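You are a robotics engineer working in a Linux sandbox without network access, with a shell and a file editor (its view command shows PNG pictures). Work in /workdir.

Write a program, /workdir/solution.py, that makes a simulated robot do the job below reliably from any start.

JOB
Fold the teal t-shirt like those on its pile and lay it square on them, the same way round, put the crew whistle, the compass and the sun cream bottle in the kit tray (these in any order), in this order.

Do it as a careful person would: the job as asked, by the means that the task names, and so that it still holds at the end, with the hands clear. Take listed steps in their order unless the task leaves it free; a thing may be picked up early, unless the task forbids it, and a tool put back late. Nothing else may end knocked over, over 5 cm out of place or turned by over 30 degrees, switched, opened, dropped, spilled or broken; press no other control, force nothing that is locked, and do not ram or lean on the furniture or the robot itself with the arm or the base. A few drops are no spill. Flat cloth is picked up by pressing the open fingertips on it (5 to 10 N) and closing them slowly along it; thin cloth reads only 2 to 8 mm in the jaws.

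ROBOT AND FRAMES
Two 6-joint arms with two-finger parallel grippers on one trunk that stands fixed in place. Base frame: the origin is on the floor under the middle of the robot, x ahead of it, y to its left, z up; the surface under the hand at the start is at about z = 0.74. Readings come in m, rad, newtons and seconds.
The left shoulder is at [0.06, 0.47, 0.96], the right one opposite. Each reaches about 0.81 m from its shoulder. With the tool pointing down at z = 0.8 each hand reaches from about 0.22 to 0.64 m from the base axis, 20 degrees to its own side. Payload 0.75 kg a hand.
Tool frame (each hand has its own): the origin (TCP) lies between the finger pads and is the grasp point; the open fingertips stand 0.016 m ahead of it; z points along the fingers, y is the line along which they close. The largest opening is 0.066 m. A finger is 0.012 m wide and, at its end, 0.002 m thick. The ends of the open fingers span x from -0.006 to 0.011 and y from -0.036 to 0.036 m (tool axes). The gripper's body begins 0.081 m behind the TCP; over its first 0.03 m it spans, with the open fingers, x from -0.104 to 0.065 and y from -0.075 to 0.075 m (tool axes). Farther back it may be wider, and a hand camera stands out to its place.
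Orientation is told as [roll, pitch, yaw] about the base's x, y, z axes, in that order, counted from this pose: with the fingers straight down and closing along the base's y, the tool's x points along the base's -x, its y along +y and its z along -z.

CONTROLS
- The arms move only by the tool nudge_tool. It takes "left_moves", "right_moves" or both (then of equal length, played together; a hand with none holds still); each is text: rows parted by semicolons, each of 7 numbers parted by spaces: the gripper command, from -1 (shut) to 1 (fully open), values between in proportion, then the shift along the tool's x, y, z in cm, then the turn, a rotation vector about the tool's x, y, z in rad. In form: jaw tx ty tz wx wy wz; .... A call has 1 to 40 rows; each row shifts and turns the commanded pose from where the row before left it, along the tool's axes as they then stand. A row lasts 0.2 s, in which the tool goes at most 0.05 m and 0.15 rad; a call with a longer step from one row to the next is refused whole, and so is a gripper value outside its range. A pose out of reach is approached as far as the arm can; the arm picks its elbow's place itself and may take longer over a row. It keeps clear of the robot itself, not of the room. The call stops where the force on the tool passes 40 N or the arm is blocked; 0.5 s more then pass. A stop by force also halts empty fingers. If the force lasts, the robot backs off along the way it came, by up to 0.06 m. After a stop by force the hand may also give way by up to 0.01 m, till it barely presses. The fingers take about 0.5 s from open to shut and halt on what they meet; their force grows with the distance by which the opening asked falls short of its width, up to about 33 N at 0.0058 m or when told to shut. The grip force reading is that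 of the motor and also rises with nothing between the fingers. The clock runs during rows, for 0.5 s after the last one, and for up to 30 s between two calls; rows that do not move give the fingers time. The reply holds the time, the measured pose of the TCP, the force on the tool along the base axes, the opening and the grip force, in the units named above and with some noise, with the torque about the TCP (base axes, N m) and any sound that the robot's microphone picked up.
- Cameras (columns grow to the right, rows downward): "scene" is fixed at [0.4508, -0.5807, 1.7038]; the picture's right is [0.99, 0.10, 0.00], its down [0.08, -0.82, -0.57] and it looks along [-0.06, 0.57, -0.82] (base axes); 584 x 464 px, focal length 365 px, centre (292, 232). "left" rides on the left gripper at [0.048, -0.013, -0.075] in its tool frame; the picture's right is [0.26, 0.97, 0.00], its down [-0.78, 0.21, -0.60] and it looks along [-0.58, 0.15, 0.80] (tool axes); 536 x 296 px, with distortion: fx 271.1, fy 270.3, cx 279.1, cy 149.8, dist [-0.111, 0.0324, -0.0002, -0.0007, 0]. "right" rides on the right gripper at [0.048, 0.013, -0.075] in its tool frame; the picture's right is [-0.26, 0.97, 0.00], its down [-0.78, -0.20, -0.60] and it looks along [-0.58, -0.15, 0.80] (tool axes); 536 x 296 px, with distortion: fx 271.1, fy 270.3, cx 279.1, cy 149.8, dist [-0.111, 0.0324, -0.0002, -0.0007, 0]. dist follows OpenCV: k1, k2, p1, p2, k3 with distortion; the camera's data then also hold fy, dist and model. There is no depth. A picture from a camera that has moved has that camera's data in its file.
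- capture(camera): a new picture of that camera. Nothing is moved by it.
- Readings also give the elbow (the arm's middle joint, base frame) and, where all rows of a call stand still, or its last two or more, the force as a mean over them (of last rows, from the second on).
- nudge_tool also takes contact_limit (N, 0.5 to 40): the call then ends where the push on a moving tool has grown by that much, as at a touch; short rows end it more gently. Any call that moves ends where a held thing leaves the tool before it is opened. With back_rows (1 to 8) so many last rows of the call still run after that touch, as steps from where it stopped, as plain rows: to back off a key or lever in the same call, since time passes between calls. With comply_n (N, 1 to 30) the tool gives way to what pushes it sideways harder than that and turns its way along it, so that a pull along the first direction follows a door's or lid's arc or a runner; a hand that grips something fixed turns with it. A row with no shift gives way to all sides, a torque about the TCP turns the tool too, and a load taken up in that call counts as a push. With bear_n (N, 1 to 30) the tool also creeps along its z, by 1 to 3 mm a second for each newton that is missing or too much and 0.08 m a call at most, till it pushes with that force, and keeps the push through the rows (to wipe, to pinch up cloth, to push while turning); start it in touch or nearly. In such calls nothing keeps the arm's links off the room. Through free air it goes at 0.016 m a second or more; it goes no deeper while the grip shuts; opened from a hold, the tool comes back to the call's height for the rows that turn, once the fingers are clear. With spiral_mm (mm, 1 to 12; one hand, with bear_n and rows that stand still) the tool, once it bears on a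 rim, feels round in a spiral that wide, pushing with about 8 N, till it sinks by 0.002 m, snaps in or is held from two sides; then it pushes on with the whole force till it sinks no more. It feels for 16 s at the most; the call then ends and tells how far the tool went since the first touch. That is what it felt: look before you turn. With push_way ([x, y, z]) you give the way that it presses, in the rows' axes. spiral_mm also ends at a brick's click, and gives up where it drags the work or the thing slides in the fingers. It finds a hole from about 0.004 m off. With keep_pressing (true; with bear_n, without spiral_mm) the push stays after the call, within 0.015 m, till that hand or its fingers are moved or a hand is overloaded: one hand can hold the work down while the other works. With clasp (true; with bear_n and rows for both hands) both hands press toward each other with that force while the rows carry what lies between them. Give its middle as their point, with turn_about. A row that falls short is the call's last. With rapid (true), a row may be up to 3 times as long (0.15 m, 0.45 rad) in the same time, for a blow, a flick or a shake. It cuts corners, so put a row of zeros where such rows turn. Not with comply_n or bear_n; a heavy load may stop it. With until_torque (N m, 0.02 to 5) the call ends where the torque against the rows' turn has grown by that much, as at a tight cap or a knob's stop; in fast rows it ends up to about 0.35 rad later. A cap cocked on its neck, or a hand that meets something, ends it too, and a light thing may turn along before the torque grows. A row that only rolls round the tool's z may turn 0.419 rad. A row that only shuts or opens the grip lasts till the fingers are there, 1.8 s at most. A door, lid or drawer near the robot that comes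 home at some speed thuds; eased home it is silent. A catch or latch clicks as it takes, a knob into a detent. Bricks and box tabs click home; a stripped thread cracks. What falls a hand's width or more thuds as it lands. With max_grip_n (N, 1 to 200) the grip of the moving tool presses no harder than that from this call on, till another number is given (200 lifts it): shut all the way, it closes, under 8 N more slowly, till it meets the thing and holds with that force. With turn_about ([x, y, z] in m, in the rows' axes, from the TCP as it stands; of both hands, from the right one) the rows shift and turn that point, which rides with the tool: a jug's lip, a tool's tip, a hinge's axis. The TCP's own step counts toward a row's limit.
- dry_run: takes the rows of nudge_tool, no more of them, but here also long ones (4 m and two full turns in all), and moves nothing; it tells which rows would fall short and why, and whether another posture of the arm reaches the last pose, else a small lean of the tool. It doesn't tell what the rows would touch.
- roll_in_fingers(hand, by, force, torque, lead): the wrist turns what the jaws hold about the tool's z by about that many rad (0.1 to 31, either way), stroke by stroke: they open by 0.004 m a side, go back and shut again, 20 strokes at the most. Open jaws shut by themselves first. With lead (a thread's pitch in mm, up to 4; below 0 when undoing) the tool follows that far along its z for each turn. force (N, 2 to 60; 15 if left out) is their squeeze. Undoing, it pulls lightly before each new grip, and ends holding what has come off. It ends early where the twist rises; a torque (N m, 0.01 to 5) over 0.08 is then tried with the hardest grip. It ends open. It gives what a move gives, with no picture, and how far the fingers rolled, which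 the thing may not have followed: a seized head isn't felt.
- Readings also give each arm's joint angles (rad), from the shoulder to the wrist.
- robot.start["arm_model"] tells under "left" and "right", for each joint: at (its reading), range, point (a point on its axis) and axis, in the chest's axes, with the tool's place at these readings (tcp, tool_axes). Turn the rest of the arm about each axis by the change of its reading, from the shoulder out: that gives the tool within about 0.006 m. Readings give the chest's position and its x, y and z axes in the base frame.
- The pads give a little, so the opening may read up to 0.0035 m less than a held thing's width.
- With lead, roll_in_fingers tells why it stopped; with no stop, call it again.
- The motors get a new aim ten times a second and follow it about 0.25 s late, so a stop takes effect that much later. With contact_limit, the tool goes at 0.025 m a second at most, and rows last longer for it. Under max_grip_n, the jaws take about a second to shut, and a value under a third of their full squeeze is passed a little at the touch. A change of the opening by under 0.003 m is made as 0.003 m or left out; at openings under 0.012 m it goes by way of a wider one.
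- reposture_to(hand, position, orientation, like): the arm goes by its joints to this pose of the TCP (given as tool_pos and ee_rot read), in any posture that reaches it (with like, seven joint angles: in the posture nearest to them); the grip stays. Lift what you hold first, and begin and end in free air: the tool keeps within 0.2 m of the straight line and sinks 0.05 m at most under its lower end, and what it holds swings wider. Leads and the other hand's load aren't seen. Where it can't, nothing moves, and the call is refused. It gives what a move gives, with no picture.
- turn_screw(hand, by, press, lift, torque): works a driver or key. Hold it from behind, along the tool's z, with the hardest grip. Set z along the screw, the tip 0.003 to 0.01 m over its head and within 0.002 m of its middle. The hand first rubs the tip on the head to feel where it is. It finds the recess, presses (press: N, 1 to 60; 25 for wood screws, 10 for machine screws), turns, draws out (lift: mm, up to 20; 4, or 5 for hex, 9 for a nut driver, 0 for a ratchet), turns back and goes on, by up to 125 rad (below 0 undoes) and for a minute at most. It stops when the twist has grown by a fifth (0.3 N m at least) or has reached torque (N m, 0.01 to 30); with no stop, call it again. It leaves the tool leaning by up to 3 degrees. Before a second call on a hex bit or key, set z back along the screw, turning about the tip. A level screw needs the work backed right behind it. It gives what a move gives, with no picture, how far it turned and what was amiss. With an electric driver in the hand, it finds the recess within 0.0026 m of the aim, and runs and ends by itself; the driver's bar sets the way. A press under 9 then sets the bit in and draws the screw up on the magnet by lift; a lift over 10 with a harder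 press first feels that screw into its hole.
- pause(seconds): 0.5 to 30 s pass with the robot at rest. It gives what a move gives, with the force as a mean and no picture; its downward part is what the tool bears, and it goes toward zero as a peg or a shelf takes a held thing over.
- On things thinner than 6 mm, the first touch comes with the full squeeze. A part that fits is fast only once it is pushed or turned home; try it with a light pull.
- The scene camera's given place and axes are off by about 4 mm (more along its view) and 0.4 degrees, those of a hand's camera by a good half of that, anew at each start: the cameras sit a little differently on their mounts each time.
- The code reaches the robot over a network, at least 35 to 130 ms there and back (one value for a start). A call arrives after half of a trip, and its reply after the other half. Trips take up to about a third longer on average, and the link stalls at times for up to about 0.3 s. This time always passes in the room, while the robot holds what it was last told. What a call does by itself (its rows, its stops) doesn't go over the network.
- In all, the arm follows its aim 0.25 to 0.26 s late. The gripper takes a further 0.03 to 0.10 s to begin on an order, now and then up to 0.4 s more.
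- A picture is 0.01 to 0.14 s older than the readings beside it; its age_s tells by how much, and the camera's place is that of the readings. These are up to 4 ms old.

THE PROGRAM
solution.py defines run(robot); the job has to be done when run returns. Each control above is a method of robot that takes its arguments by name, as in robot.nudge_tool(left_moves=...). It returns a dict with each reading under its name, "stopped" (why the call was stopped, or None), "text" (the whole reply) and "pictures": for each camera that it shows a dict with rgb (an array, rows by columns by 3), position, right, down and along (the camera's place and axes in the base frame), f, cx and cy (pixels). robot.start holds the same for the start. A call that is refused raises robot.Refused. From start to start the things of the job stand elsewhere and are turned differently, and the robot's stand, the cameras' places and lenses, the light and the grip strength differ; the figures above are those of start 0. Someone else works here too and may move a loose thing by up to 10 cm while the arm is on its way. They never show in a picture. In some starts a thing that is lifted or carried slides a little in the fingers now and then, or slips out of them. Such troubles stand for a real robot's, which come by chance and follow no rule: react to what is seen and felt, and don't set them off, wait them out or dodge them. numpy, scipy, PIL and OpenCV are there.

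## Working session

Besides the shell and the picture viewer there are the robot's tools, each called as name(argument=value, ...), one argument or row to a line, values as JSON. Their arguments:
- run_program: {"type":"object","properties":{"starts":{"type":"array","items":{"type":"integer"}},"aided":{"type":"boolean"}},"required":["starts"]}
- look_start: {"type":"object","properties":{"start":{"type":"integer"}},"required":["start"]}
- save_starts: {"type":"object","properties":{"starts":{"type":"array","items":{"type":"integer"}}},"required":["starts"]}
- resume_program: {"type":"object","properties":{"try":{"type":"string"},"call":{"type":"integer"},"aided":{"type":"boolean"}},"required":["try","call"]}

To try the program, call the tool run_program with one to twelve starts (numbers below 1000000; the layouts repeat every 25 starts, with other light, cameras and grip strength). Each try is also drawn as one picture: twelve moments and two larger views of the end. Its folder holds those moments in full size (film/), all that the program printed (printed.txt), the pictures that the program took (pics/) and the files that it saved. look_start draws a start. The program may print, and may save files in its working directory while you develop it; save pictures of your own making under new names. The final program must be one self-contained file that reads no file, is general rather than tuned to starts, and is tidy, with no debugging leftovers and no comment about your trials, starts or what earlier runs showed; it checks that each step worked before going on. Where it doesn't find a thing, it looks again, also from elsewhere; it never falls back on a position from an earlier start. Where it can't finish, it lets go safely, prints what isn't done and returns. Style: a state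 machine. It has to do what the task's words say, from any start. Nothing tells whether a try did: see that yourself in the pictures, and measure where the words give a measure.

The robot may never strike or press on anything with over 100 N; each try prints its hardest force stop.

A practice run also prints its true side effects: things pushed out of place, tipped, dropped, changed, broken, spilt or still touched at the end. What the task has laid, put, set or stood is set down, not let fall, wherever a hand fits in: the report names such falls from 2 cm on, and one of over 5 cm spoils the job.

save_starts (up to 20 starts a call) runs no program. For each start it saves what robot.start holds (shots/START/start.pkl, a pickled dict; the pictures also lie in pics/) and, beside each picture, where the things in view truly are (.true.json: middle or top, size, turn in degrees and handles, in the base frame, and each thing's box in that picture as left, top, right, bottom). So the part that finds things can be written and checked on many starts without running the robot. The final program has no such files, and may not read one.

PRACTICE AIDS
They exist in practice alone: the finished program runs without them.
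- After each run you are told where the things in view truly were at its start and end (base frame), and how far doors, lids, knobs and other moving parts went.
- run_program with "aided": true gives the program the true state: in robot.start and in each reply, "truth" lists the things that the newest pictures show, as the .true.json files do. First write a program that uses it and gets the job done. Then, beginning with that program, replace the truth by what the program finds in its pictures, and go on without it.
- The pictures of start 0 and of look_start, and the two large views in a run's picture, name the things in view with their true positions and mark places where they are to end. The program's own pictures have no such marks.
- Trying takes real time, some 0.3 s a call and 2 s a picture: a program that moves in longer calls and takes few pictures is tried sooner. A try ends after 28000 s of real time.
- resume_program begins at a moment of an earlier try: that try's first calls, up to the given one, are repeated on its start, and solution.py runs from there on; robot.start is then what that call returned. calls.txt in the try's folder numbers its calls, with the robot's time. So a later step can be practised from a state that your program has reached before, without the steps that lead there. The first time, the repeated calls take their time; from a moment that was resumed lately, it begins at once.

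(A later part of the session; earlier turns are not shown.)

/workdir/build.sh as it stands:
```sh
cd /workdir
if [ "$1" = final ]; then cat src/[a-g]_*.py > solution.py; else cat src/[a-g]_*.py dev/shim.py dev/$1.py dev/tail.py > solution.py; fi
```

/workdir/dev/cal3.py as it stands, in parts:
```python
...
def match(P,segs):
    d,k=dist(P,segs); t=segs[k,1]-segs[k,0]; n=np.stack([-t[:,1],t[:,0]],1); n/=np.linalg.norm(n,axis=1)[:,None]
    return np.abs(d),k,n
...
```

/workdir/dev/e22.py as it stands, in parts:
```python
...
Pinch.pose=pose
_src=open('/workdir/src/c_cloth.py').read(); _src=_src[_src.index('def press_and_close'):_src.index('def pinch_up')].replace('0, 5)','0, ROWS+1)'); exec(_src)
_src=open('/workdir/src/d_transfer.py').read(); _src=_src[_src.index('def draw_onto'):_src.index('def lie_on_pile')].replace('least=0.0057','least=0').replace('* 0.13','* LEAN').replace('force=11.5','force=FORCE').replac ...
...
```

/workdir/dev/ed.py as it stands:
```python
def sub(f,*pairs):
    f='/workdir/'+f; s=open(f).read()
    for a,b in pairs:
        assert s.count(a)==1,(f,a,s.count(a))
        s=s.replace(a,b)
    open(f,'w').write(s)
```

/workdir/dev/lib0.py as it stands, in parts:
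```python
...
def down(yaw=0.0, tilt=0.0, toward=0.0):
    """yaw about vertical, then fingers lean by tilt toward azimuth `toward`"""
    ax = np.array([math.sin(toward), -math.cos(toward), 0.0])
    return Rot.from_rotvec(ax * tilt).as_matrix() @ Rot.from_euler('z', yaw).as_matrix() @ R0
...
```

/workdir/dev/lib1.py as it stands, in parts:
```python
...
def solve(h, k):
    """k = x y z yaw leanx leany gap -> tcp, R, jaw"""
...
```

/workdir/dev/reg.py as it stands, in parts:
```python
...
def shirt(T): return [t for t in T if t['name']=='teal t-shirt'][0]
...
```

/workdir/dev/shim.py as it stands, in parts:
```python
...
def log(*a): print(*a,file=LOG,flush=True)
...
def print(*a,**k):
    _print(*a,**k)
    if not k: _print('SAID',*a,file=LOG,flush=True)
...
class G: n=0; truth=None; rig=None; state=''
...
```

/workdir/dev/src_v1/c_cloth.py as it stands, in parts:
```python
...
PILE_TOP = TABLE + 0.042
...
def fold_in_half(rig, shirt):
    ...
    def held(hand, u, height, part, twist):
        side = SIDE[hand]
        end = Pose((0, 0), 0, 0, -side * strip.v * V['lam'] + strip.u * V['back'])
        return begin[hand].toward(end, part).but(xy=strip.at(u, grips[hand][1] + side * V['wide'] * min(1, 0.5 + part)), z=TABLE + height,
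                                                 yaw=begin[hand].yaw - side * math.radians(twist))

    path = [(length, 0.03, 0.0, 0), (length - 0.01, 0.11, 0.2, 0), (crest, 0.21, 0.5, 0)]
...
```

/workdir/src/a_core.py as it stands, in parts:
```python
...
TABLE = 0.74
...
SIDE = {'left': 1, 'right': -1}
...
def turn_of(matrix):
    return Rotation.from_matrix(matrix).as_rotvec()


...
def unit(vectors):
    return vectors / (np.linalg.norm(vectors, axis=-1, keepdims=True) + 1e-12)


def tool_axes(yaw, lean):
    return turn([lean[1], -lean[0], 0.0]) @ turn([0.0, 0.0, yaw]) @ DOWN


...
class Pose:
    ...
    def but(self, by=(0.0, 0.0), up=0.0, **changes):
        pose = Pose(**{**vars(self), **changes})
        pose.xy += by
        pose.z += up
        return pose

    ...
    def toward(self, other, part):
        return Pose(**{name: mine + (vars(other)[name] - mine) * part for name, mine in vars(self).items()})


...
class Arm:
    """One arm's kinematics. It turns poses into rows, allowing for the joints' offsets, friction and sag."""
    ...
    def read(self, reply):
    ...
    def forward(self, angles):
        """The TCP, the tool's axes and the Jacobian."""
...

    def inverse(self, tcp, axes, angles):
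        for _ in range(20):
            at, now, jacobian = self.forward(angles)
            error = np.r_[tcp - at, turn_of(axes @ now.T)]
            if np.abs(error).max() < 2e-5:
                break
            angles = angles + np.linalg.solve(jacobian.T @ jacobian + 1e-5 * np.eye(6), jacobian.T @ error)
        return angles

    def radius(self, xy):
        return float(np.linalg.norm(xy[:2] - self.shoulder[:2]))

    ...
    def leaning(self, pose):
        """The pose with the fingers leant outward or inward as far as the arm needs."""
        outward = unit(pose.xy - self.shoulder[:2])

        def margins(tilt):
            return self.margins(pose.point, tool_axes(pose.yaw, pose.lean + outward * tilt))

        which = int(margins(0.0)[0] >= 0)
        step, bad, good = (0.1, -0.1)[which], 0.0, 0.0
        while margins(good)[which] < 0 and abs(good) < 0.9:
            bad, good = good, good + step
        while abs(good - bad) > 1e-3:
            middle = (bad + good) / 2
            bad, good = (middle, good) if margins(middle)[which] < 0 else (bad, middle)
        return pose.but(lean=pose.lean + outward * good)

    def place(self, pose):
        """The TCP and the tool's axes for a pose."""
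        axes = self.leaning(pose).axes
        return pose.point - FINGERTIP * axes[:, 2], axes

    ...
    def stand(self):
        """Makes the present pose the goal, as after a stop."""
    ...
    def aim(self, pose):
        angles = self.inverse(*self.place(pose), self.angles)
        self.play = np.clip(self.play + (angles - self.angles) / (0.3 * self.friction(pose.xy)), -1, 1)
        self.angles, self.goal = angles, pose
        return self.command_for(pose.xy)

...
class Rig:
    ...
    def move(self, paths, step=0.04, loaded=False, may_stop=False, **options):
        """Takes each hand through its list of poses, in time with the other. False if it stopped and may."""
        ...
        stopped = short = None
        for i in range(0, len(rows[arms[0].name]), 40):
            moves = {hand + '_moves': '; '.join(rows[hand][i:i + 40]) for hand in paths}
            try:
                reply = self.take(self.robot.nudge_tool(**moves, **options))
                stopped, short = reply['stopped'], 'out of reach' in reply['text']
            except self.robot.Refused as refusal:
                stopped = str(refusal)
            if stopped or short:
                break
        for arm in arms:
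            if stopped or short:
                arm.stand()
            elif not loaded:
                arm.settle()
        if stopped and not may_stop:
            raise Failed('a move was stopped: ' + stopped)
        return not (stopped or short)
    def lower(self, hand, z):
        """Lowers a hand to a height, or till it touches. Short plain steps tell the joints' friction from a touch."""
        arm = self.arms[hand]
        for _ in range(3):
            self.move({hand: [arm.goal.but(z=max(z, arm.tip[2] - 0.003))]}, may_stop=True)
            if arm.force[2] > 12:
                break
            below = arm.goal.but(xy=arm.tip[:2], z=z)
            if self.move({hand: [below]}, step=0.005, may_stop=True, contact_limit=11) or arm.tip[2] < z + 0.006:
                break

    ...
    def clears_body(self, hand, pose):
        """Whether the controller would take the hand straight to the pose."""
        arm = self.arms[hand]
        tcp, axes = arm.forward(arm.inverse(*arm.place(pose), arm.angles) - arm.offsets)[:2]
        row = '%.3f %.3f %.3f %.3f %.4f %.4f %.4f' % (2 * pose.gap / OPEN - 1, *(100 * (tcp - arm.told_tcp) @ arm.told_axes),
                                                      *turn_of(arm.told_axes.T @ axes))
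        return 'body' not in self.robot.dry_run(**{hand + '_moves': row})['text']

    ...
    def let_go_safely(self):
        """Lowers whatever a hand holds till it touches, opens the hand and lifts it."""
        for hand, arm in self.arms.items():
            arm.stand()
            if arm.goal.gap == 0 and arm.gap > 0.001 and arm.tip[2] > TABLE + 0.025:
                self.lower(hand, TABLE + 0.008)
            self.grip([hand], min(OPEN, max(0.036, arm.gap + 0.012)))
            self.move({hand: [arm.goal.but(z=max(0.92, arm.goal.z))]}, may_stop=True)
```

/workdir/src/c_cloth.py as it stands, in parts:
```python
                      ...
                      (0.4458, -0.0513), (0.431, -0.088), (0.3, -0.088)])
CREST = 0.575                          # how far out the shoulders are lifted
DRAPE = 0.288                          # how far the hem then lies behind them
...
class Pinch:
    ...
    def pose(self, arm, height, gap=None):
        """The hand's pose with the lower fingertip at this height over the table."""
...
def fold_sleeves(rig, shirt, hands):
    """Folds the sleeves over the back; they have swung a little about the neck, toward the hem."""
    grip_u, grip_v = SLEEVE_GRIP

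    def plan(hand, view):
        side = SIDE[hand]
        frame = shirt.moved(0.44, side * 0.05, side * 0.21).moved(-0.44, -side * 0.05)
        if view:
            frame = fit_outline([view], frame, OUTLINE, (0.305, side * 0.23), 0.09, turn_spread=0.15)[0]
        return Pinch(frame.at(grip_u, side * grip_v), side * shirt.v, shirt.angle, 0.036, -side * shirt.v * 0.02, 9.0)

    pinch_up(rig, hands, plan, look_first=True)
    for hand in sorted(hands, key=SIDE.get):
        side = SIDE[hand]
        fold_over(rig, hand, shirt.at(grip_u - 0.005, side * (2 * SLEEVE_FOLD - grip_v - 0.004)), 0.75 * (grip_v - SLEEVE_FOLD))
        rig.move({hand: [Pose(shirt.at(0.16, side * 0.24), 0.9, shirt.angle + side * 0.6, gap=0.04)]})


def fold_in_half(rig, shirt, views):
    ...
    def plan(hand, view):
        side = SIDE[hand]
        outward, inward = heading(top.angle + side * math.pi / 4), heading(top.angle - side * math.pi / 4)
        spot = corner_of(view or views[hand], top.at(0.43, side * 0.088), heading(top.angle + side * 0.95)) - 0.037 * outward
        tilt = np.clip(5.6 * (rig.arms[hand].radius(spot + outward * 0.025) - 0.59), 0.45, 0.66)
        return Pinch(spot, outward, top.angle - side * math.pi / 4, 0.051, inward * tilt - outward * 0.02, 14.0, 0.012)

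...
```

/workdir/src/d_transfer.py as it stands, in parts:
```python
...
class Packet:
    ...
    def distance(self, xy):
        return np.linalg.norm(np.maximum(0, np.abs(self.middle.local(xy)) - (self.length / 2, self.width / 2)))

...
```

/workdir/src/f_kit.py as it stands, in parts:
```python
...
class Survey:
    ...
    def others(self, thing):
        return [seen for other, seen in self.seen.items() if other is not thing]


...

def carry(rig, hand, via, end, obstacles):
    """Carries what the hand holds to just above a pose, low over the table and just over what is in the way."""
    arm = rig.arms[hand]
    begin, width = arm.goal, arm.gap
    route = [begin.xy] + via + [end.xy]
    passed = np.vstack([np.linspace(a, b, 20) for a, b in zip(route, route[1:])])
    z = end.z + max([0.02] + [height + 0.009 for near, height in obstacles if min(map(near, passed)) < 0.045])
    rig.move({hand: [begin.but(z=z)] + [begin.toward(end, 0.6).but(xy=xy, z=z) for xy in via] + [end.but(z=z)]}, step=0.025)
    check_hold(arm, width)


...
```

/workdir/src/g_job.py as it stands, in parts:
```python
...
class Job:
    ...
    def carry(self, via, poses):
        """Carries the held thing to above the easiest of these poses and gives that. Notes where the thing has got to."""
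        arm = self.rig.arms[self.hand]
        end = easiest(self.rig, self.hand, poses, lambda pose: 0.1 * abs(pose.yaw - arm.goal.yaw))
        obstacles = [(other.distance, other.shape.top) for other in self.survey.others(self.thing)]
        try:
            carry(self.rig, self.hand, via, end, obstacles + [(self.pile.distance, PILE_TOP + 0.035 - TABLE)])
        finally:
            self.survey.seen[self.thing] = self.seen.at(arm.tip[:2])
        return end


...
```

```bash
cd /workdir && for s in 732 736; do echo == $s; sed -n '/PICK sun/,$p' runs/047_start$s/log.txt | grep -v "STOP" | cut -c1-150 | head -75; done; grep -B6 "PICK sun" runs/047_start732/log.txt | head -8| cut -c1-150; sed -n '125,130p' runs/047_start745/calls.txt | cut -c1-300
```

```text
== 732
   pick_up PICK sun cream bottle tilt 0.00 gap 0.0272
STATE pass_on c120
carry      c121 t=225/2108 r [0.405 0.003 0.799] e=[5. 3. 4.] yaw=-1.2 tilt=1 F=[ 4.  4. -0.] gap=0.0272
lower      c122 t=226/2109 r [0.401 0.001 0.799] e=[1. 1. 3.] yaw=-1.2 tilt=1 F=[ 9. 10.  3.] gap=0.0272
lower      c123 t=228/2112 r [0.4   0.001 0.799] e=[-1.  0. 24.] yaw=-1.2 tilt=1 F=[-4. -5.  0.] gap=0.0272
lower      c124 t=228/2114 r [0.4   0.001 0.799] e=[0. 0. 3.] yaw=-1.2 tilt=1 F=[-3. -3.  8.] gap=0.0272
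lower      c125 t=230/2116 r [0.402 0.004 0.799] e=[ 2.  3. 24.] yaw=-1.2 tilt=2 F=[-4. -6. -1.] gap=0.0272
lower      c126 t=231/2117 r [0.402 0.005 0.799] e=[-0.  0.  3.] yaw=-1.2 tilt=2 F=[ 4.  5. 11.] gap=0.0272
lower      c127 t=232/2119 r [0.402 0.005 0.799] e=[ 0.  1. 24.] yaw=-1.2 tilt=2 F=[-3. -5. -1.] gap=0.0272
set_down   c128 t=233/2121 r [0.402 0.002 0.799] e=[2. 2. 4.] yaw=-1.2 tilt=1 F=[-5. -6.  5.] gap=0.0272
SAID pass_on: the sun cream bottle met something on its way down
let_go_saf c130 t=235/2123 l [0.318 0.372 1.066] e=[0. 1. 0.] yaw=1.6 tilt=25 F=[-1. -1. -1.] gap=0.0656
lower      c131 t=236/2124 r [0.402 0.002 0.799] e=[-0.  0.  2.] yaw=-1.2 tilt=1 F=[ 1.  3. 16.] gap=0.0272
let_go_saf c133 t=239/2128 r [0.403 0.002 0.9  ] e=[  1.  -0. -20.] yaw=-1.2 tilt=2 F=[-2. -2. -3.] gap=0.0392
STATE check_tray c133
park       c134 t=242/2132 r [ 0.301 -0.502  0.982] e=[ 1. -2.  2.] yaw=0.0 tilt=0 F=[ 6. -1.  1.] gap=0.036
look_down  c135 t=243/2133 l [0.317 0.369 1.057] e=[-1.  0. -3.] yaw=1.6 tilt=24 F=[-0.  1.  4.] gap=0.0656
   pic check_tray_l3 c136
   find_thing check_tray_l3 kit tra (0.315,0.363,0.00) shape0 fit=0.97 view=1.00
   find_thing check_tray_l3 compass (0.331,0.395,0.00) shape0 fit=0.93 view=1.00
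   find_thing check_tray_l3 whistle (0.352,0.331,3.14) shape0 fit=0.82 view=1.00
STATE find_thing c136
look_down  c137 t=246/2136 l [0.407 0.008 0.982] e=[ 0. -1.  2.] yaw=1.6 tilt=25 F=[-6.  7. -2.] gap=0.0656
   pic find_thing_l2 c138
   find_thing find_thing_l2 sun cre (0.406,-0.007,2.01) shape0 fit=0.98 view=1.00
STATE pick_up c138
pick_up    c139 t=252/2144 l [0.402 0.004 0.855] e=[ 1.  0. -3.] yaw=-1.1 tilt=0 F=[ 2. -4.  3.] gap=0.0656
   pic pick_up_l2 c140
   find_thing pick_up_l2 sun cre (0.405,-0.007,1.92) shape0 fit=0.85 view=1.00
pick_up    c141 t=253/2147 l [ 0.405 -0.007  0.82 ] e=[ 0. -0.  2.] yaw=-1.2 tilt=1 F=[-8. 11. -1.] gap=0.0516
pick_up    c142 t=254/2148 l [ 0.403 -0.006  0.774] e=[-2.  0. -1.] yaw=-1.2 tilt=0 F=[ 2. -2.  2.] gap=0.0516
   pick_up PICK sun cream bottle tilt -0.01 gap 0.0272
STATE put_in_tray c143
carry      c145 t=260/2157 l [0.276 0.36  0.824] e=[ 1. -3.  1.] yaw=0.0 tilt=0 F=[ 4. -3. -3.] gap=0.0272
lower      c146 t=260/2158 l [0.275 0.365 0.822] e=[-0.  2.  1.] yaw=0.0 tilt=0 F=[ 1. -2.  2.] gap=0.0272
lower      c147 t=263/2162 l [0.273 0.366 0.777] e=[-2.  1. -2.] yaw=0.0 tilt=1 F=[1. 0. 2.] gap=0.0272
set_down   c149 t=266/2165 l [0.277 0.366 0.922] e=[2. 1. 2.] yaw=0.0 tilt=0 F=[-0.  1. -5.] gap=0.0412
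STATE check_tray c149
look_down  c150 t=270/2168 l [0.315 0.369 1.06 ] e=[-2. -1.  0.] yaw=1.6 tilt=25 F=[-1. -1. -4.] gap=0.066
   pic check_tray_l4 c151
   find_thing check_tray_l4 kit tra (0.315,0.363,0.00) shape0 fit=0.98 view=1.00
   find_thing check_tray_l4 compass (0.330,0.394,0.00) shape0 fit=0.92 view=1.00
   find_thing check_tray_l4 whistle (0.352,0.330,3.14) shape0 fit=0.83 view=1.00
   find_thing check_tray_l4 sun cre (0.273,0.370,0.09) shape0 fit=0.90 view=1.00
STATE find_thing c151
let_go_saf c153 t=272/2172 l [0.315 0.37  1.063] e=[0. 0. 2.] yaw=1.6 tilt=25 F=[-1.  0. -4.] gap=0.066
let_go_saf c155 t=274/2174 r [ 0.297 -0.504  0.981] e=[0. 0. 0.] yaw=0.0 tilt=0 F=[ 2.  0. -0.] gap=0.048
park       c156 t=277/2178 l [0.3   0.501 0.979] e=[ 0.  1. -1.] yaw=0.0 tilt=0 F=[ 0. -0.  1.] gap=0.035
SAID The job is done.
== 736
   pick_up PICK sun cream bottle tilt -0.01 gap 0.0273
STATE pass_on c127
carry      c128 t=226/2207 r [ 0.399 -0.     0.792] e=[-1. -0. -3.] yaw=0.0 tilt=1 F=[ 7. 12. -2.] gap=0.0273
lower      c129 t=226/2209 r [0.399 0.    0.79 ] e=[-1.  0.  1.] yaw=0.0 tilt=1 F=[ 8. 11. -3.] gap=0.0273
lower      c130 t=228/2211 r [0.403 0.004 0.792] e=[ 4.  3. 17.] yaw=-0.0 tilt=1 F=[ 2.  3. -1.] gap=0.0273
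lower      c131 t=229/2213 r [0.402 0.002 0.787] e=[-1. -2. -2.] yaw=-0.0 tilt=0 F=[-1. -2.  0.] gap=0.0273
lower      c132 t=230/2215 r [ 0.4   -0.     0.771] e=[-1. -2. -4.] yaw=-0.0 tilt=0 F=[-3. -4.  1.] gap=0.0273
set_down   c134 t=234/2220 r [0.402 0.002 0.927] e=[1. 1. 7.] yaw=-0.0 tilt=5 F=[ 8. 10.  0.] gap=0.0412
STATE check_tray c134
park       c135 t=237/2224 r [ 0.302 -0.499  0.979] e=[ 2.  1. -1.] yaw=0.0 tilt=0 F=[ 5. -1.  1.] gap=0.0351
look_down  c136 t=238/2224 l [0.314 0.378 1.059] e=[ 4. -0. -1.] yaw=1.6 tilt=24 F=[ 0. -1.  2.] gap=0.0638
   pic check_tray_l3 c137
   find_thing check_tray_l3 kit tra (0.309,0.373,3.05) shape0 fit=0.98 view=1.00
   find_thing check_tray_l3 compass (0.332,0.398,0.00) shape0 fit=0.93 view=1.00
   find_thing check_tray_l3 whistle (0.343,0.328,3.05) shape0 fit=0.83 view=1.00
STATE find_thing c137
look_down  c138 t=242/2229 r [ 0.399 -0.009  0.982] e=[-2. -2.  2.] yaw=-1.6 tilt=25 F=[-5. -6. -2.] gap=0.0661
   pic find_thing_r1 c139
   find_thing find_thing_r1 sun cre (0.405,0.000,0.00) shape0 fit=0.95 view=1.00
STATE pick_up c139
park       c140 t=246/2234 r [ 0.297 -0.501  0.98 ] e=[-3. -1.  0.] yaw=0.0 tilt=0 F=[ 5. -0.  0.] gap=0.0351
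pick_up    c141 t=249/2238 l [ 0.39  -0.001  0.854] e=[-3. -1. -4.] yaw=0.0 tilt=1 F=[ 2. -3.  2.] gap=0.0638
   pic pick_up_l2 c142
   find_thing pick_up_l2 sun cre (0.406,-0.002,0.00) shape0 fit=0.82 view=1.00
pick_up    c143 t=250/2241 l [ 0.406 -0.002  0.817] e=[ 0.  0. -1.] yaw=0.0 tilt=0 F=[-9. 10. -1.] gap=0.0513
pick_up    c144 t=252/2242 l [0.406 0.    0.776] e=[-1.  2.  1.] yaw=0.0 tilt=0 F=[ 2. -4.  2.] gap=0.0513
   pick_up PICK sun cream bottle tilt 0.00 gap 0.0273
STATE put_in_tray c145
carry      c147 t=257/2251 l [0.272 0.373 0.824] e=[ 2. -3.  1.] yaw=-0.1 tilt=0 F=[ 5. -3. -2.] gap=0.0273
lower      c148 t=258/2252 l [0.27  0.377 0.822] e=[1. 0. 1.] yaw=-0.1 tilt=0 F=[ 2. -2. -1.] gap=0.0273
lower      c149 t=260/2255 l [0.27  0.376 0.796] e=[-0. -1. 17.] yaw=-0.1 tilt=0 F=[ 3. -1.  1.] gap=0.0273
lower      c150 t=261/2256 l [0.27  0.376 0.796] e=[0. 0. 3.] yaw=-0.1 tilt=0 F=[-3.  2. 20.] gap=0.0273
set_down   c151 t=262/2258 l [0.267 0.376 0.82 ] e=[-2.  0. -3.] yaw=-0.1 tilt=1 F=[-0.  2. -6.] gap=0.0273
SAID put_in_tray: the sun cream bottle met something on its way down
STATE pass_on c151
carry      c152 t=266/2264 l [0.398 0.001 0.816] e=[-2.  1. -3.] yaw=0.0 tilt=0 F=[-8. 11. -1.] gap=0.0273
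lower      c153 t=267/2266 l [ 0.4   -0.001  0.813] e=[ 0. -1.  0.] yaw=0.0 tilt=0 F=[-8. 12. -2.] gap=0.0273
lower      c154 t=268/2268 l [0.398 0.005 0.796] e=[-3.  6. 21.] yaw=-0.0 tilt=1 F=[-3.  4. -2.] gap=0.0273
lower      c155 t=269/2269 l [0.399 0.005 0.795] e=[2. 1. 2.] yaw=-0.0 tilt=1 F=[ 4. -6.  8.] gap=0.0273
lower      c156 t=271/2272 l [0.4   0.003 0.795] e=[ 0. -2. 20.] yaw=-0.0 tilt=0 F=[-4.  5.  0.] gap=0.0273
lower      c157 t=272/2273 l [0.4   0.003 0.795] e=[ 0. -0.  3.] yaw=-0.0 tilt=0 F=[-7.  8.  4.] gap=0.0273
lower      c158 t=273/2275 l [0.399 0.004 0.794] e=[-1.  1. 19.] yaw=-0.0 tilt=0 F=[-3.  5. -2.] gap=0.0273
set_down   c159 t=274/2277 l [0.399 0.    0.819] e=[-1.  0. -0.] yaw=0.0 tilt=1 F=[-3.  4. -4.] gap=0.0273
SAID pass_on: the sun cream bottle met something on its way down
lower      c160 t=275/2278 l [0.399 0.    0.816] e=[-1. -0.  0.] yaw=0.0 tilt=1 F=[  8. -10.  -1.] gap=0.0273
lower      c161 t=277/2283 l [ 0.402 -0.004  0.794] e=[ 3. -4. 46.] yaw=0.0 tilt=0 F=[-6.  8. -2.] gap=0.0273
lower      c162 t=278/2285 l [ 0.403 -0.005  0.795] e=[ 1. -1.  4.] yaw=0.0 tilt=1 F=[0. 1. 5.] gap=0.0273
lower      c163 t=279/2287 l [ 0.402 -0.003  0.796] e=[-1.  1. 48.] yaw=0.0 tilt=0 F=[-8. 10. -1.] gap=0.0273
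lower      c164 t=280/2288 l [ 0.401 -0.002  0.795] e=[-0.  1.  2.] yaw=0.0 tilt=0 F=[-6.  8.  4.] gap=0.0273
lower      c165 t=281/2290 l [ 0.403 -0.005  0.794] e=[ 2. -3. 46.] yaw=0.0 tilt=1 F=[0. 0. 2.] gap=0.0273
let_go_saf c167 t=284/2292 l [ 0.403 -0.004  0.917] e=[-0.  1. -3.] yaw=0.0 tilt=5 F=[-1.  2. -3.] gap=0.0391
let_go_saf c169 t=285/2294 r [ 0.295 -0.501  0.979] e=[-0. -0.  0.] yaw=-0.0 tilt=0 F=[-0.  0. -0.] gap=0.047
STATE check_tray c169
look_down  c170 t=289/2299 l [0.31  0.378 1.06 ] e=[-1. -1.  0.] yaw=1.6 tilt=25 F=[ 4. -1.  2.] gap=0.0661
   pic check_tray_l4 c171
   find_thing check_tray_l4 kit tra (0.304,0.465,2.97) shape0 fit=0.97 view=0.99
   find_thing check_tray_l4 compass (0.328,0.487,0.00) shape0 fit=0.96 view=1.00
   find_thing check_tray_l4 whistle (0.334,0.416,2.97) shape0 fit=0.82 view=1.00
look_down  c172 t=291/2303 l [0.313 0.468 1.059] e=[ 3.  1. -1.] yaw=0.6 tilt=26 F=[-5. -2. -4.] gap=0.0661
   pic check_tray_l5 c173
   find_thing check_tray_l5 kit tra (0.308,0.461,2.97) shape0 fit=0.98 view=1.00
   find_thing check_tray_l5 compass (0.332,0.482,0.00) shape0 fit=0.93 view=1.00
   find_thing check_tray_l5 whistle (0.337,0.411,2.97) shape0 fit=0.80 view=1.00
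STATE find_thing c173
look_down  c174 t=295/2307 l [0.395 0.007 0.979] e=[-4. -1. -1.] yaw=1.6 tilt=25 F=[-5.  7. -2.] gap=0.0661
   pic find_thing_l2 c175
   find_thing find_thing_l2 sun cre (0.405,-0.006,0.00) shape0 fit=0.97 view=1.00
STATE pick_up c175
pick_up    c176 t=298/2313 l [ 0.397 -0.007  0.861] e=[ 3. -1.  3.] yaw=0.0 tilt=1 F=[ 2. -3.  2.] gap=0.0661
   pic pick_up_l3 c177
   find_thing pick_up_l3 sun cre (0.403,-0.008,0.00) shape0 fit=0.84 view=1.00
pick_up    c178 t=300/2315 l [ 0.402 -0.004  0.815] e=[-1.  4. -3.] yaw=0.0 tilt=1 F=[ 2. -3.  2.] gap=0.0519
pick_up    c179 t=301/2317 l [ 0.402 -0.009  0.774] e=[-1. -2. -1.] yaw=0.0 tilt=0 F=[ 3. -2.  2.] gap=0.0519
   pick_up PICK sun cream bottle tilt -0.00 gap 0.0273
STATE put_in_tray c180
STATE pick_up c115
pick_up    c116 t=218/2096 r [ 0.608 -0.247  0.86 ] e=[3. 2. 2.] yaw=-1.4 tilt=2 F=[-12.  -5.  -1.] gap=0.0634
   pic pick_up_r0 c117
   find_thing pick_up_r0 sun cre (0.608,-0.258,1.75) shape0 fit=0.84 view=1.00
pick_up    c118 t=219/2098 r [ 0.607 -0.259  0.817] e=[-2. -1. -1.] yaw=-1.4 tilt=0 F=[4. 2. 3.] gap=0.0514
pick_up    c119 t=220/2100 r [ 0.608 -0.258  0.774] e=[-1.  0. -1.] yaw=-1.4 tilt=0 F=[1. 1. 3.] gap=0.0514
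   pick_up PICK sun cream bottle tilt 0.00 gap 0.0272
--
125 228.6 s nudge_tool
126 229.6 s nudge_tool
127 230.5 s nudge_tool
128 232.1 s nudge_tool
129 232.9 s nudge_tool
130 233.7 s nudge_tool
```

```bash
cd /workdir && python - <<'E'
import glob,re
for d in sorted(glob.glob('runs/0[34]*_start*')):
    try: L=open(d+'/log.txt').read()
    except: continue
    for m in re.finditer(r'PICK (.*?) tilt (\S+).*?\nSTATE (\w+).*?\n(.*?)(?=STATE|\Z)',L,re.S):
        ls=[l for l in m.group(4).split('\n') if re.match('lower|set_down',l) and 'gap' in l]
        held=[l for l in ls if l.startswith('lower')] or ls[:1]
        if not held: continue
        e=re.search(r'e=\[(.*?)\]',held[-1]).group(1).split()
        if abs(float(e[2]))>6 or len(held)>2: print(d[5:],m.group(1),m.group(3),len(held),held[-1][10:120])
E
```

```text
039_start519 sun cream bottle pass_on 1  c147 t=263/2749 r [0.376 0.009 0.913] e=[-1. -0. -7.] yaw=-0.4 tilt=35 F=[-0. -1. -4.] gap=0.0413
040_start613 sun cream bottle pass_on 1  c182 t=298/1718 r [0.401 0.004 0.927] e=[1. 4. 7.] yaw=0.0 tilt=5 F=[ 3.  5. -2.] gap=0.0412
041_start652 whistle put_in_tray 4  c131 t=237/2284 l [0.357 0.316 0.776] e=[ 1. -1. 28.] yaw=0.1 tilt=1 F=[-1. -0.  4.] gap=0.0219
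041_start663 sun cream bottle put_in_tray 4  c166 t=295/2357 l [0.278 0.451 0.798] e=[ 2. -0. 19.] yaw=0.3 tilt=1 F=[ 2. -1. -2.] gap=0.027
041_start666 compass put_in_tray 4  c104 t=190/2043 l [0.345 0.436 0.775] e=[ 2.  0. 28.] yaw=-1.6 tilt=1 F=[1. 0. 6.] gap=0.0461
041_start666 sun cream bottle pass_on 4  c153 t=288/2247 r [ 0.4   -0.001  0.772] e=[-1. -1. -3.] yaw=0.0 tilt=1 F=[2. 3. 1.] gap=0.027
046_start701 compass put_in_tray 3  c104 t=186/2068 l [0.371 0.378 0.779] e=[ 1. -0.  3.] yaw=-1.5 tilt=1 F=[-3.  0. 17.] gap=0.0462
046_start708 sun cream bottle pass_on 4  c131 t=240/2375 r [ 0.4   -0.003  0.78 ] e=[ 0. -1.  5.] yaw=-0.0 tilt=1 F=[-3. -5. -1.] gap=0.0272
046_start713 sun cream bottle put_in_tray 3  c146 t=261/2154 l [0.273 0.448 0.809] e=[-2.  0.  1.] yaw=0.3 tilt=0 F=[-2. -0. 19.] gap=0.0269
046_start716 sun cream bottle put_in_tray 3  c146 t=265/2338 l [0.243 0.361 0.809] e=[0. 0. 3.] yaw=-0.0 tilt=0 F=[ 0.  1. 22.] gap=0.0273
047_start732 sun cream bottle pass_on 7  c131 t=236/2124 r [0.402 0.002 0.799] e=[-0.  0.  2.] yaw=-1.2 tilt=1 F=[ 1.  3. 16.] gap=0.0272
047_start734 sun cream bottle pass_on 2  c142 t=252/2140 r [0.401 0.002 0.782] e=[3. 2. 7.] yaw=0.0 tilt=1 F=[0. 1. 2.] gap=0.0273
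047_start736 compass put_in_tray 3  c102 t=183/2146 l [0.33  0.399 0.754] e=[ 1. -0.  2.] yaw=1.5 tilt=0 F=[-3. -0. 19.] gap=0.0461
047_start736 sun cream bottle pass_on 4  c132 t=230/2215 r [ 0.4   -0.     0.771] e=[-1. -2. -4.] yaw=-0.0 tilt=0 F=[-3. -4.  1.] gap=0.0273
047_start736 sun cream bottle put_in_tray 3  c150 t=261/2256 l [0.27  0.376 0.796] e=[0. 0. 3.] yaw=-0.1 tilt=0 F=[-3.  2. 20.] gap=0.0273
047_start740 sun cream bottle pass_on 2  c137 t=251/2342 r [0.398 0.001 0.782] e=[-0.  1.  7.] yaw=-0.4 tilt=0 F=[ 1. -0.  0.] gap=0.0273
```

```bash
cd /workdir && cp -r src dev/src_before048 && python - <<'E'
import sys; sys.path.insert(0,'dev')
from ed import sub
import glob
A=glob.glob('src/a_*.py')[0]; F=glob.glob('src/f_*.py')[0]; G=glob.glob('src/g_*.py')[0]
sub(A,
('''    def inverse(self, tcp, axes, angles):
        for _ in range(20):
            at, now, jacobian = self.forward(angles)
            error = np.r_[tcp - at, turn_of(axes @ now.T)]
            if np.abs(error).max() < 2e-5:
                break
            angles = angles + np.linalg.solve(jacobian.T @ jacobian + 1e-5 * np.eye(6), jacobian.T @ error)
        return angles
''','''    def inverse(self, tcp, axes):
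        """The joint angles that give this pose; the present ones if it is out of reach."""
        angles = self.angles
        for _ in range(20):
            at, now, jacobian = self.forward(angles)
            error = np.r_[tcp - at, turn_of(axes @ now.T)]
            if np.abs(error).max() < 2e-5:
                return angles
            angles = angles + np.linalg.solve(jacobian.T @ jacobian + 1e-5 * np.eye(6), jacobian.T @ error)
        return self.angles
'''),
("angles = self.inverse(*self.place(pose), self.angles)","angles = self.inverse(*self.place(pose))"),
("arm.inverse(*arm.place(pose), arm.angles)","arm.inverse(*arm.place(pose))"),
('''        """The pose with the fingers leant outward or inward as far as the arm needs."""
        outward = unit(pose.xy - self.shoulder[:2])

        def margins(tilt):
            return self.margins(pose.point, tool_axes(pose.yaw, pose.lean + outward * tilt))

        which = int(margins(0.0)[0] >= 0)
        step, bad, good = (0.1, -0.1)[which], 0.0, 0.0
        while margins(good)[which] < 0 and abs(good) < 0.9:
            bad, good = good, good + step
        while abs(good - bad) > 1e-3:
            middle = (bad + good) / 2
            bad, good = (middle, good) if margins(middle)[which] < 0 else (bad, middle)
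''','''        """The pose with the fingers leant outward as far as the reach needs, but never so far that the wrist is straight."""
        outward = unit(pose.xy - self.shoulder[:2])

        def way_to_lean(tilt):
            reach, bend = self.margins(pose.point, tool_axes(pose.yaw, pose.lean + outward * tilt))
            return -1 if bend < 0 else int(reach < 0)

        way, bad, good = way_to_lean(0.0), 0.0, 0.0
        while way and way_to_lean(good) == way and abs(good) < 0.9:
            bad, good = good, good + 0.1 * way
        while abs(good - bad) > 1e-3:
            middle = (bad + good) / 2
            bad, good = (middle, good) if way_to_lean(middle) == way else (bad, middle)
'''),
('''            if stopped or short:
                arm.stand()''','''            if stopped or short and not loaded:
                arm.stand()'''),
('''            if arm.goal.gap == 0 and arm.gap > 0.001 and arm.tip[2] > TABLE + 0.025:
                self.lower(hand, TABLE + 0.008)
''','''            if arm.tip[2] < TABLE + 0.004:
                self.move({hand: [arm.goal.but(z=TABLE + 0.008)]}, may_stop=True)
            elif arm.goal.gap == 0 and arm.gap > 0.001 and arm.tip[2] > TABLE + 0.025:
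                self.lower(hand, TABLE + 0.008)
'''),
('"""Lowers whatever a hand holds till it touches, opens the hand and lifts it."""','"""Lowers whatever a hand holds till it touches, opens the hand with its fingertips off the table and lifts it."""'))
sub('src/c_cloth.py',
('''    """Folds the sleeves over the back; they have swung a little about the neck, toward the hem."""''',
'''    """Folds the sleeves over the back; they have swung a little about the neck, toward the hem.

    The second fold draws its shoulder inward, so that one is left to the arm that has reach to spare.
    """'''),
("for hand in sorted(hands, key=SIDE.get):","for hand in sorted(hands, key=lambda hand: SIDE[hand] * (shirt.origin[1] + 0.02)):"),
("        tilt = np.clip(5.6 * (rig.arms[hand].radius(spot + outward * 0.025) - 0.59), 0.45, 0.66)\n",
"""        radius = rig.arms[hand].radius(spot + outward * 0.025)
        spot, tilt = spot - inward * max(0.0, radius - PRESS_REACH), np.clip(5.6 * (radius - 0.59), 0.45, 0.66)
"""),
("CREST = 0.575 ","PRESS_REACH = 0.705                    # how far from its shoulder an arm can still press on the table\nCREST = 0.575 "))
sub(F,
('''def carry(rig, hand, via, end, obstacles):
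    """Carries what the hand holds to just above a pose, low over the table and just over what is in the way."""
    arm = rig.arms[hand]
    begin, width = arm.goal, arm.gap
    route = [begin.xy] + via + [end.xy]
    passed = np.vstack([np.linspace(a, b, 20) for a, b in zip(route, route[1:])])
    z = end.z + max([0.02] + [height + 0.009 for near, height in obstacles if min(map(near, passed)) < 0.045])
    rig.move({hand: [begin.but(z=z)] + [begin.toward(end, 0.6).but(xy=xy, z=z) for xy in via] + [end.but(z=z)]}, step=0.025)
''','''def carry(rig, hand, shape, via, end, obstacles):
    """Carries a thing to just above a pose: low over the table and over what is in the way, with room to slide down."""
    arm = rig.arms[hand]
    begin, width, room = arm.goal, arm.gap, max(0.009, 0.35 * shape.height)
    corners = [begin.xy] + via + [end.xy]
    route = np.vstack([np.linspace(a, b, 2 + int(np.linalg.norm(b - a) / 0.02))[1:] for a, b in zip(corners, corners[1:])])
    path, z = [], end.z + max(0.02, room)
    for i, xy in enumerate([begin.xy, *route]):
        z = max([z] + [end.z + height + room for distance, height in obstacles if distance(xy) < 0.065])
        path.append(begin.toward(end, i / len(route)).but(xy=xy, z=z))
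    rig.move({hand: path}, step=0.025)
'''))
sub(G,("carry(self.rig, self.hand, via, end, obstacles + [(self.pile.distance, PILE_TOP + 0.035 - TABLE)])","carry(self.rig, self.hand, self.seen.shape, via, end, obstacles)"),
("""        obstacles = [(other.distance, other.shape.top) for other in self.survey.others(self.thing)]
""","""        obstacles = [(other.distance, other.shape.top) for other in self.survey.others(self.thing)]
        obstacles.append((self.pile.distance, PILE_TOP + 0.035 - TABLE))
"""))
E
cat dev/fake2.py; sed -n 1,75p src/e_*.py
```

```text
"""fake2.py start [slip] [move]: stand-in with painted pictures"""
import sys; sys.path.insert(0,'/workdir/dev')
from fake import *
import cv2, math
class Fake2(Fake):
    def setup(s,m,n,opts):
        s.m=m; s.opts=opts; T={}
        for cam in ('left','right','scene'):
            for t in json.load(open(f'/workdir/shots/{n}/pics/000_{cam}.true.json'))['things']:
                if 'centre' in t and (t['name'] not in T or t['centre'][2]>=T[t['name']]['centre'][2]): T[t['name']]=t
        F=lambda k,d=0: m.Frame(T[k]['centre'][:2],math.radians(T[k]['yaw']+d))
        s.items={m.TRAY:F('kit tray',90),m.WHISTLE:F('crew whistle'),m.COMPASS:F('compass'),m.BOTTLE:F('sun cream bottle')}
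        s.pile=F('folded teal t-shirt',90) if 'folded teal t-shirt' in T else m.Frame((0.35,-0.4),0.0)
        s.shirt=m.Frame(np.mean(T['teal t-shirt']['own_corners'][:2],0)[:2],0); s.cloth=s.shirt.world(m.OUTLINE); s.cz=0.743; s.held={}; s.mount={}
        for h in m.HANDS:
            p=s.start['pictures'][h]; P,R=s.pose(h); s.mount[h]=(R.T@(np.array(p['position'])-P),[R.T@np.array(p[k]) for k in ('right','down','along')])
    def pose(s,h): return np.array(s.st[h+'_tool_pos']),Rot.from_euler('xyz',s.st[h+'_ee_rot']).as_matrix()@R0
    def nudge_tool(s,**kw):
        m=s.m; out=Fake.nudge_tool(s,**kw)
        for h in m.HANDS:
            if h+'_moves' not in kw: continue
            P,R=s.pose(h); yaw=-math.atan2(R[0,1],R[1,1]); shut=s.st[h+'_finger_gap']<0.005
            if h in s.held:
                t,l,a=s.held[h]; f=m.Frame(P[:2],yaw); s.items[t]=m.Frame(f.at(*l),yaw+a)
                if not shut: del s.held[h]; print('  set',t.name,np.round(s.items[m.TRAY].local(s.items[t].origin),3),'z',round(P[2]-0.756,3))
                elif 'slip' in s.opts and P[2]>0.79: s.opts.remove('slip'); del s.held[h]; s.st[h+'_finger_gap']=0.0; s.items[t]=s.items[t].moved(0.1,0.05); out=dict(s.st,stopped='slipped')
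            elif shut and m.G.state=='pick_up':
                s.st[h+'_finger_gap']=0.0
                for t in m.KIT:
                    if np.linalg.norm(s.items[t].origin-P[:2])<0.015: s.held[h]=(t,m.Frame(P[:2],yaw).local(s.items[t].origin),s.items[t].angle-yaw)
            if h in s.held: s.st[h+'_finger_gap']=s.held[h][0].shapes[0].width()
            out[h+'_finger_gap']=s.st[h+'_finger_gap']
        st=m.G.state; y=s.shirt.origin[1]; R=m.rectangle(0,0.22,0.094)
        if st=='pick_up' and 'move' in s.opts: s.opts.remove('move'); s.items[m.COMPASS]=s.items[m.COMPASS].moved(0.06,0.05)
        if st=='fold_hem': s.cloth=m.Frame((0.187,y),0).world(m.OUTLINE)
        if st=='check_sleeves': s.cloth=m.Frame((0.187,y),0).world(np.vstack([[(0,0.09)],m.SHOULDERS,[(0,-0.09)]]))
        if st=='fold_in_half': s.cloth=m.Frame((0.49,y),3.1).world(R); s.cz=0.752
        if st=='swing': s.cloth=m.Frame((0.25,y),s.pile.angle).world(R)
        if st=='stack': s.cloth=s.pile.moved(-0.11).world(R); s.cz=0.79
        return out
    def capture(s,camera):
        m=s.m; s.calls+=1; p=dict(s.start['pictures'][camera])
        if camera!='scene':
            P,R=s.pose(camera); p['position']=P+R@s.mount[camera][0]
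            for k,a in zip(('right','down','along'),s.mount[camera][1]): p[k]=R@a
        v=m.View('scene',p,None,np.zeros(6)); H,W=v.rgb.shape[:2]; im=np.full((H,W,3),(200,180,145),np.uint8)
        rays=v.rays(np.dstack(np.meshgrid(np.arange(W),np.arange(H))))@v.axes.T
        for poly,z in ((s.pile.world(m.rectangle(-0.1145,0.105,0.0945)),0.775),(s.cloth,s.cz)):
            top=np.zeros((1200,1600),np.uint8); cv2.fillPoly(top,[np.round((poly+(0,0.8))[:,::-1]*1000).astype(np.int32)],1)
            q=((m.meet_level(v.position,rays,z)+(0,0.8))*1000).reshape(H,W,2).astype(np.float32); im[cv2.remap(top,q[...,1],q[...,0],0)>0]=(35,110,120)
        for t,c in ((m.TRAY,(190,186,180)),(m.WHISTLE,(60,150,60)),(m.COMPASS,(170,50,40)),(m.BOTTLE,(200,150,30))):
            if (np.r_[s.items[t].origin,0.75]-v.position)@v.axes[:,2]>0.1: im[t.shapes[0].silhouette(v,s.items[t],np.zeros(2),(W,H))]=c
        p['rgb']=cv2.GaussianBlur(im,(0,0),0.7); return dict(text='',pictures={camera:p})
n=int(sys.argv[1]); d=f'/tmp/fake_start{n}'; os.system(f'rm -rf {d}'); os.makedirs(d); os.chdir(d)
sp=importlib.util.spec_from_file_location('sol','/workdir/solution.py'); m=importlib.util.module_from_spec(sp); sp.loader.exec_module(m)
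f=Fake2(n); f.setup(m,n,sys.argv[2:]); m.run(f); print('time',round(f.st['time']),'calls',f.calls); os.system('grep -A25 CRASH log.txt | tail -8')


# ---------------------------------------------------------------- seeing the kit

def oval(half_u, half_v, rounding):
    """A rectangle with rounded corners."""
    angles = np.linspace(0, 2 * math.pi, 20, endpoint=False) + math.pi / 20
    ring = np.c_[np.cos(angles), np.sin(angles)]
    return rounding * ring + np.sign(ring) * (half_u - rounding, half_v - rounding)


class Shape:
    """One way for a thing to rest, as upright prisms, the first round the place where it is gripped.

    The jaws should close along v, or within the slack (rad) of it. It looks the same after a turn by the period.
    """

    def __init__(self, outlines, height, cap=0.0, grip_height=0.003, period=math.pi, slack=0.4):
        self.outlines, self.height, self.top = outlines, height, height + cap
        self.grip_height, self.period, self.slack = grip_height, period, slack

    def width(self, angle=0.0):
        """What the jaws meet when they are turned by this angle against the thing."""
        return np.ptp(self.outlines[0] @ heading(angle + math.pi / 2))

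    def silhouette(self, view, frame, corner, size):
        image = np.zeros(size[::-1], np.uint8)
        for outline in self.outlines:
            points = [np.c_[frame.world(outline), np.full(len(outline), z)] for z in (TABLE, TABLE + self.height)]
            pixels = np.round(16 * (view.project(np.vstack(points)) - corner)).astype(np.int32)
            cv2.fillConvexPoly(image, cv2.convexHull(pixels), 1, shift=4)
        return image > 0


class Thing:
    """A rigid thing: its hue (degrees; None for grey), least saturation, how far apart its coloured parts lie, its shapes."""

    def __init__(self, name, hue, saturation, span, shapes):
        self.name, self.hue, self.saturation, self.span, self.shapes = name, hue, saturation, span, shapes


BARREL, MOUTHPIECE = oval(0.0115, 0.0115, 0.0115), rectangle(0.0, 0.039, 0.004)
WHISTLE = Thing('whistle', (85, 150), 0.3, 0.0,
                [Shape([BARREL, MOUTHPIECE + (0, 0.0075)], 0.019, period=2 * math.pi),
                 Shape([BARREL, MOUTHPIECE - (0, 0.0075)], 0.019, period=2 * math.pi),
                 Shape([rectangle(-0.025, 0.025, 0.0095)], 0.016)])
COMPASS = Thing('compass', (-20, 21), 0.24, 0.052, [Shape([oval(0.024, 0.024, 0.024)], 0.018, period=0.0, slack=math.pi)])
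BOTTLE = Thing('sun cream bottle', (33, 58), 0.55, 0.052,
               [Shape([oval(0.021, 0.014, 0.011)], 0.068, cap=0.018, grip_height=0.035, slack=math.pi),
                Shape([oval(0.035, 0.021, 0.005)], 0.026),
                Shape([oval(0.035, 0.014, 0.005)], 0.038, grip_height=0.01)])
TRAY = Thing('kit tray', None, 0.0, 0.0, [Shape([rectangle(-0.085, 0.085, 0.075)], 0.035)])
KIT = (COMPASS, WHISTLE, BOTTLE)


class Sighting:
    """Where a thing is, how it rests, how well that fits the picture and how much of it was in view."""

    def __init__(self, frame, shape, fit, in_view):
        self.frame, self.shape, self.fit, self.in_view = frame, shape, fit, in_view

    @property
    def footprint(self):
        return cv2.convexHull(self.frame.world(np.vstack(self.shape.outlines)).astype(np.float32))

    def at(self, xy):
        return Sighting(Frame(xy, self.frame.angle), self.shape, self.fit, self.in_view)

    def distance(self, xy):
        """How far a point is from the thing's rim."""
        return abs(cv2.pointPolygonTest(self.footprint, tuple(map(float, xy)), True))


def over_table(xy):
    return (xy[..., 0] > 0.185) & (xy[..., 0] < 0.8) & (np.abs(xy[..., 1]) < 0.76)
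```

```bash
cd /workdir && python - <<'E'
import sys; sys.path.insert(0,'dev')
from ed import sub
import glob
F=glob.glob('src/f_*.py')[0]
sub(F,
('''    route = np.vstack([np.linspace(a, b, 2 + int(np.linalg.norm(b - a) / 0.02))[1:] for a, b in zip(corners, corners[1:])])
    path, z = [], end.z + max(0.02, room)
    for i, xy in enumerate([begin.xy, *route]):
        z = max([z] + [end.z + height + room for distance, height in obstacles if distance(xy) < 0.065])
        path.append(begin.toward(end, i / len(route)).but(xy=xy, z=z))
''','''    route = [begin.xy]
    for corner in via + [end.xy]:
        route += list(np.linspace(route[-1], corner, 2 + int(np.linalg.norm(corner - route[-1]) / 0.02))[1:])
    path, z = [], end.z + max(0.02, room)
    for i, xy in enumerate(route):
        z = max([z] + [end.z + height + room for distance, height in obstacles if min(map(distance, route[i:i + 2])) < 0.045])
        path.append(begin.toward(end, i / (len(route) - 1)).but(xy=xy, z=z))
'''),
("    corners = [begin.xy] + via + [end.xy]\n",""))
E
cat > dev/full.py <<'E'
_inv=Arm.inverse
def inv(s,tcp,axes):
    a=_inv(s,tcp,axes)
    if a is s.angles and np.linalg.norm(s.forward(a)[0]-tcp)>1e-4: print('NOCONV',G.state,_sys._getframe(1).f_code.co_name,s.name,tcp)
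    return a
Arm.inverse=inv
E
bash build.sh full; nproc; for s in $(seq 0 24); do echo $s; done | xargs -P 4 -I{} sh -c 'python dev/fake2.py {} > /tmp/f{}.txt 2>&1'; for s in $(seq 0 24); do echo $s $(grep -c "set " /tmp/f$s.txt) $(grep -v "  set " /tmp/f$s.txt | cut -c1-110| tr '\n' '|' | cut -c1-400); done
```

```text
2
0 4 Not done: the t-shirt is not folded square onto its pile|time 276 calls 165|
1 4 Not done: the t-shirt is not folded square onto its pile|time 280 calls 168|
2 0 check_packet: the folded shirt is not to be seen|Not done: the t-shirt is not folded square onto its pile; the compass is not in the kit tray; the whistle is n|time 139 calls 85|
3 4 Not done: the t-shirt is not folded square onto its pile|time 273 calls 166|
4 4 Not done: the t-shirt is not folded square onto its pile|time 283 calls 169|
5 4 Not done: the t-shirt is not folded square onto its pile|time 281 calls 168|
6 4 Not done: the t-shirt is not folded square onto its pile|time 283 calls 166|
7 4 Not done: the t-shirt is not folded square onto its pile|time 280 calls 166|
8 0 check_packet: the folded shirt is not to be seen|Not done: the t-shirt is not folded square onto its pile; the compass is not in the kit tray; the whistle is n|time 139 calls 85|
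9 0 check_packet: the folded shirt is not to be seen|Not done: the t-shirt is not folded square onto its pile; the compass is not in the kit tray; the whistle is n|time 140 calls 87|
10 0 check_packet: the folded shirt is not to be seen|Not done: the t-shirt is not folded square onto its pile; the compass is not in the kit tray; the whistle is n|time 139 calls 86|
11 4 Not done: the t-shirt is not folded square onto its pile|time 276 calls 166|
12 4 Not done: the t-shirt is not folded square onto its pile|time 276 calls 168|
13 4 Not done: the t-shirt is not folded square onto its pile|time 278 calls 168|
14 4 Not done: the t-shirt is not folded square onto its pile|time 290 calls 169|
15 4 NOCONV put_in_tray clears_body left [0.3086 0.339 0.7912]|Not done: the t-shirt is not folded square onto its pile|time 278 calls 168|
16 4 Not done: the t-shirt is not folded square onto its pile|time 283 calls 167|
17 4 Not done: the t-shirt is not folded square onto its pile|time 279 calls 168|
18 4 Not done: the t-shirt is not folded square onto its pile|time 277 calls 166|
19 0 check_packet: the folded shirt is not to be seen|Not done: the t-shirt is not folded square onto its pile; the compass is not in the kit tray; the whistle is n|time 139 calls 85|
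20 4 Not done: the t-shirt is not folded square onto its pile|time 274 calls 167|
21 4 Not done: the t-shirt is not folded square onto its pile|time 283 calls 167|
22 4 Not done: the t-shirt is not folded square onto its pile|time 281 calls 168|
23 4 Not done: the t-shirt is not folded square onto its pile|time 275 calls 168|
24 4 Not done: the t-shirt is not folded square onto its pile|time 280 calls 166|
```

```bash
cd /workdir && python - <<'E'
import sys; sys.path.insert(0,'dev')
from ed import sub
import glob
A=glob.glob('src/a_*.py')[0]
sub(A,
('''    def inverse(self, tcp, axes):
        """The joint angles that give this pose; the present ones if it is out of reach."""
        angles = self.angles
''','''    def inverse(self, pose, begin):
        """The joint angles near these that give a pose; the same ones if it is out of reach."""
        (tcp, axes), angles = self.place(pose), begin
'''),
("        return self.angles\n\n    def radius","        return begin\n\n    def radius"),
("angles = self.inverse(*self.place(pose))","angles = self.inverse(pose, self.angles)"),
("""        arm = self.arms[hand]
        tcp, axes = arm.forward(arm.inverse(*arm.place(pose)) - arm.offsets)[:2]
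""","""        arm = self.arms[hand]
        halfway = arm.inverse(arm.goal.toward(pose, 0.5), arm.angles)
        tcp, axes = arm.forward(arm.inverse(pose, halfway) - arm.offsets)[:2]
"""))
E
cat > dev/full.py <<'E'
_inv=Arm.inverse
def inv(s,pose,begin):
    a=_inv(s,pose,begin); tcp=s.place(pose)[0]
    if a is begin and np.linalg.norm(s.forward(a)[0]-tcp)>1e-4: print('NOCONV',G.state,_sys._getframe(1).f_code.co_name,s.name,tcp)
    return a
Arm.inverse=inv
E
bash build.sh full; for s in 15 20 18 "3 slip" "4 move"; do echo $s; done | xargs -P 2 -I{} sh -c 'python dev/fake2.py {} 2>&1 | grep -v "  set " | cut -c1-150'; awk 'length>130' src/*.py
```

```text
Not done: the t-shirt is not folded square onto its pile
time 274 calls 167
Not done: the t-shirt is not folded square onto its pile
time 278 calls 168
Not done: the t-shirt is not folded square onto its pile
time 277 calls 166
put_in_tray: a move was stopped: slipped
NOCONV put_in_tray clears_body left [0.3541 0.1752 0.7911]
Not done: the t-shirt is not folded square onto its pile
time 294 calls 181
pick_up: the compass is no longer where it was
Not done: the t-shirt is not folded square onto its pile
time 295 calls 179
```

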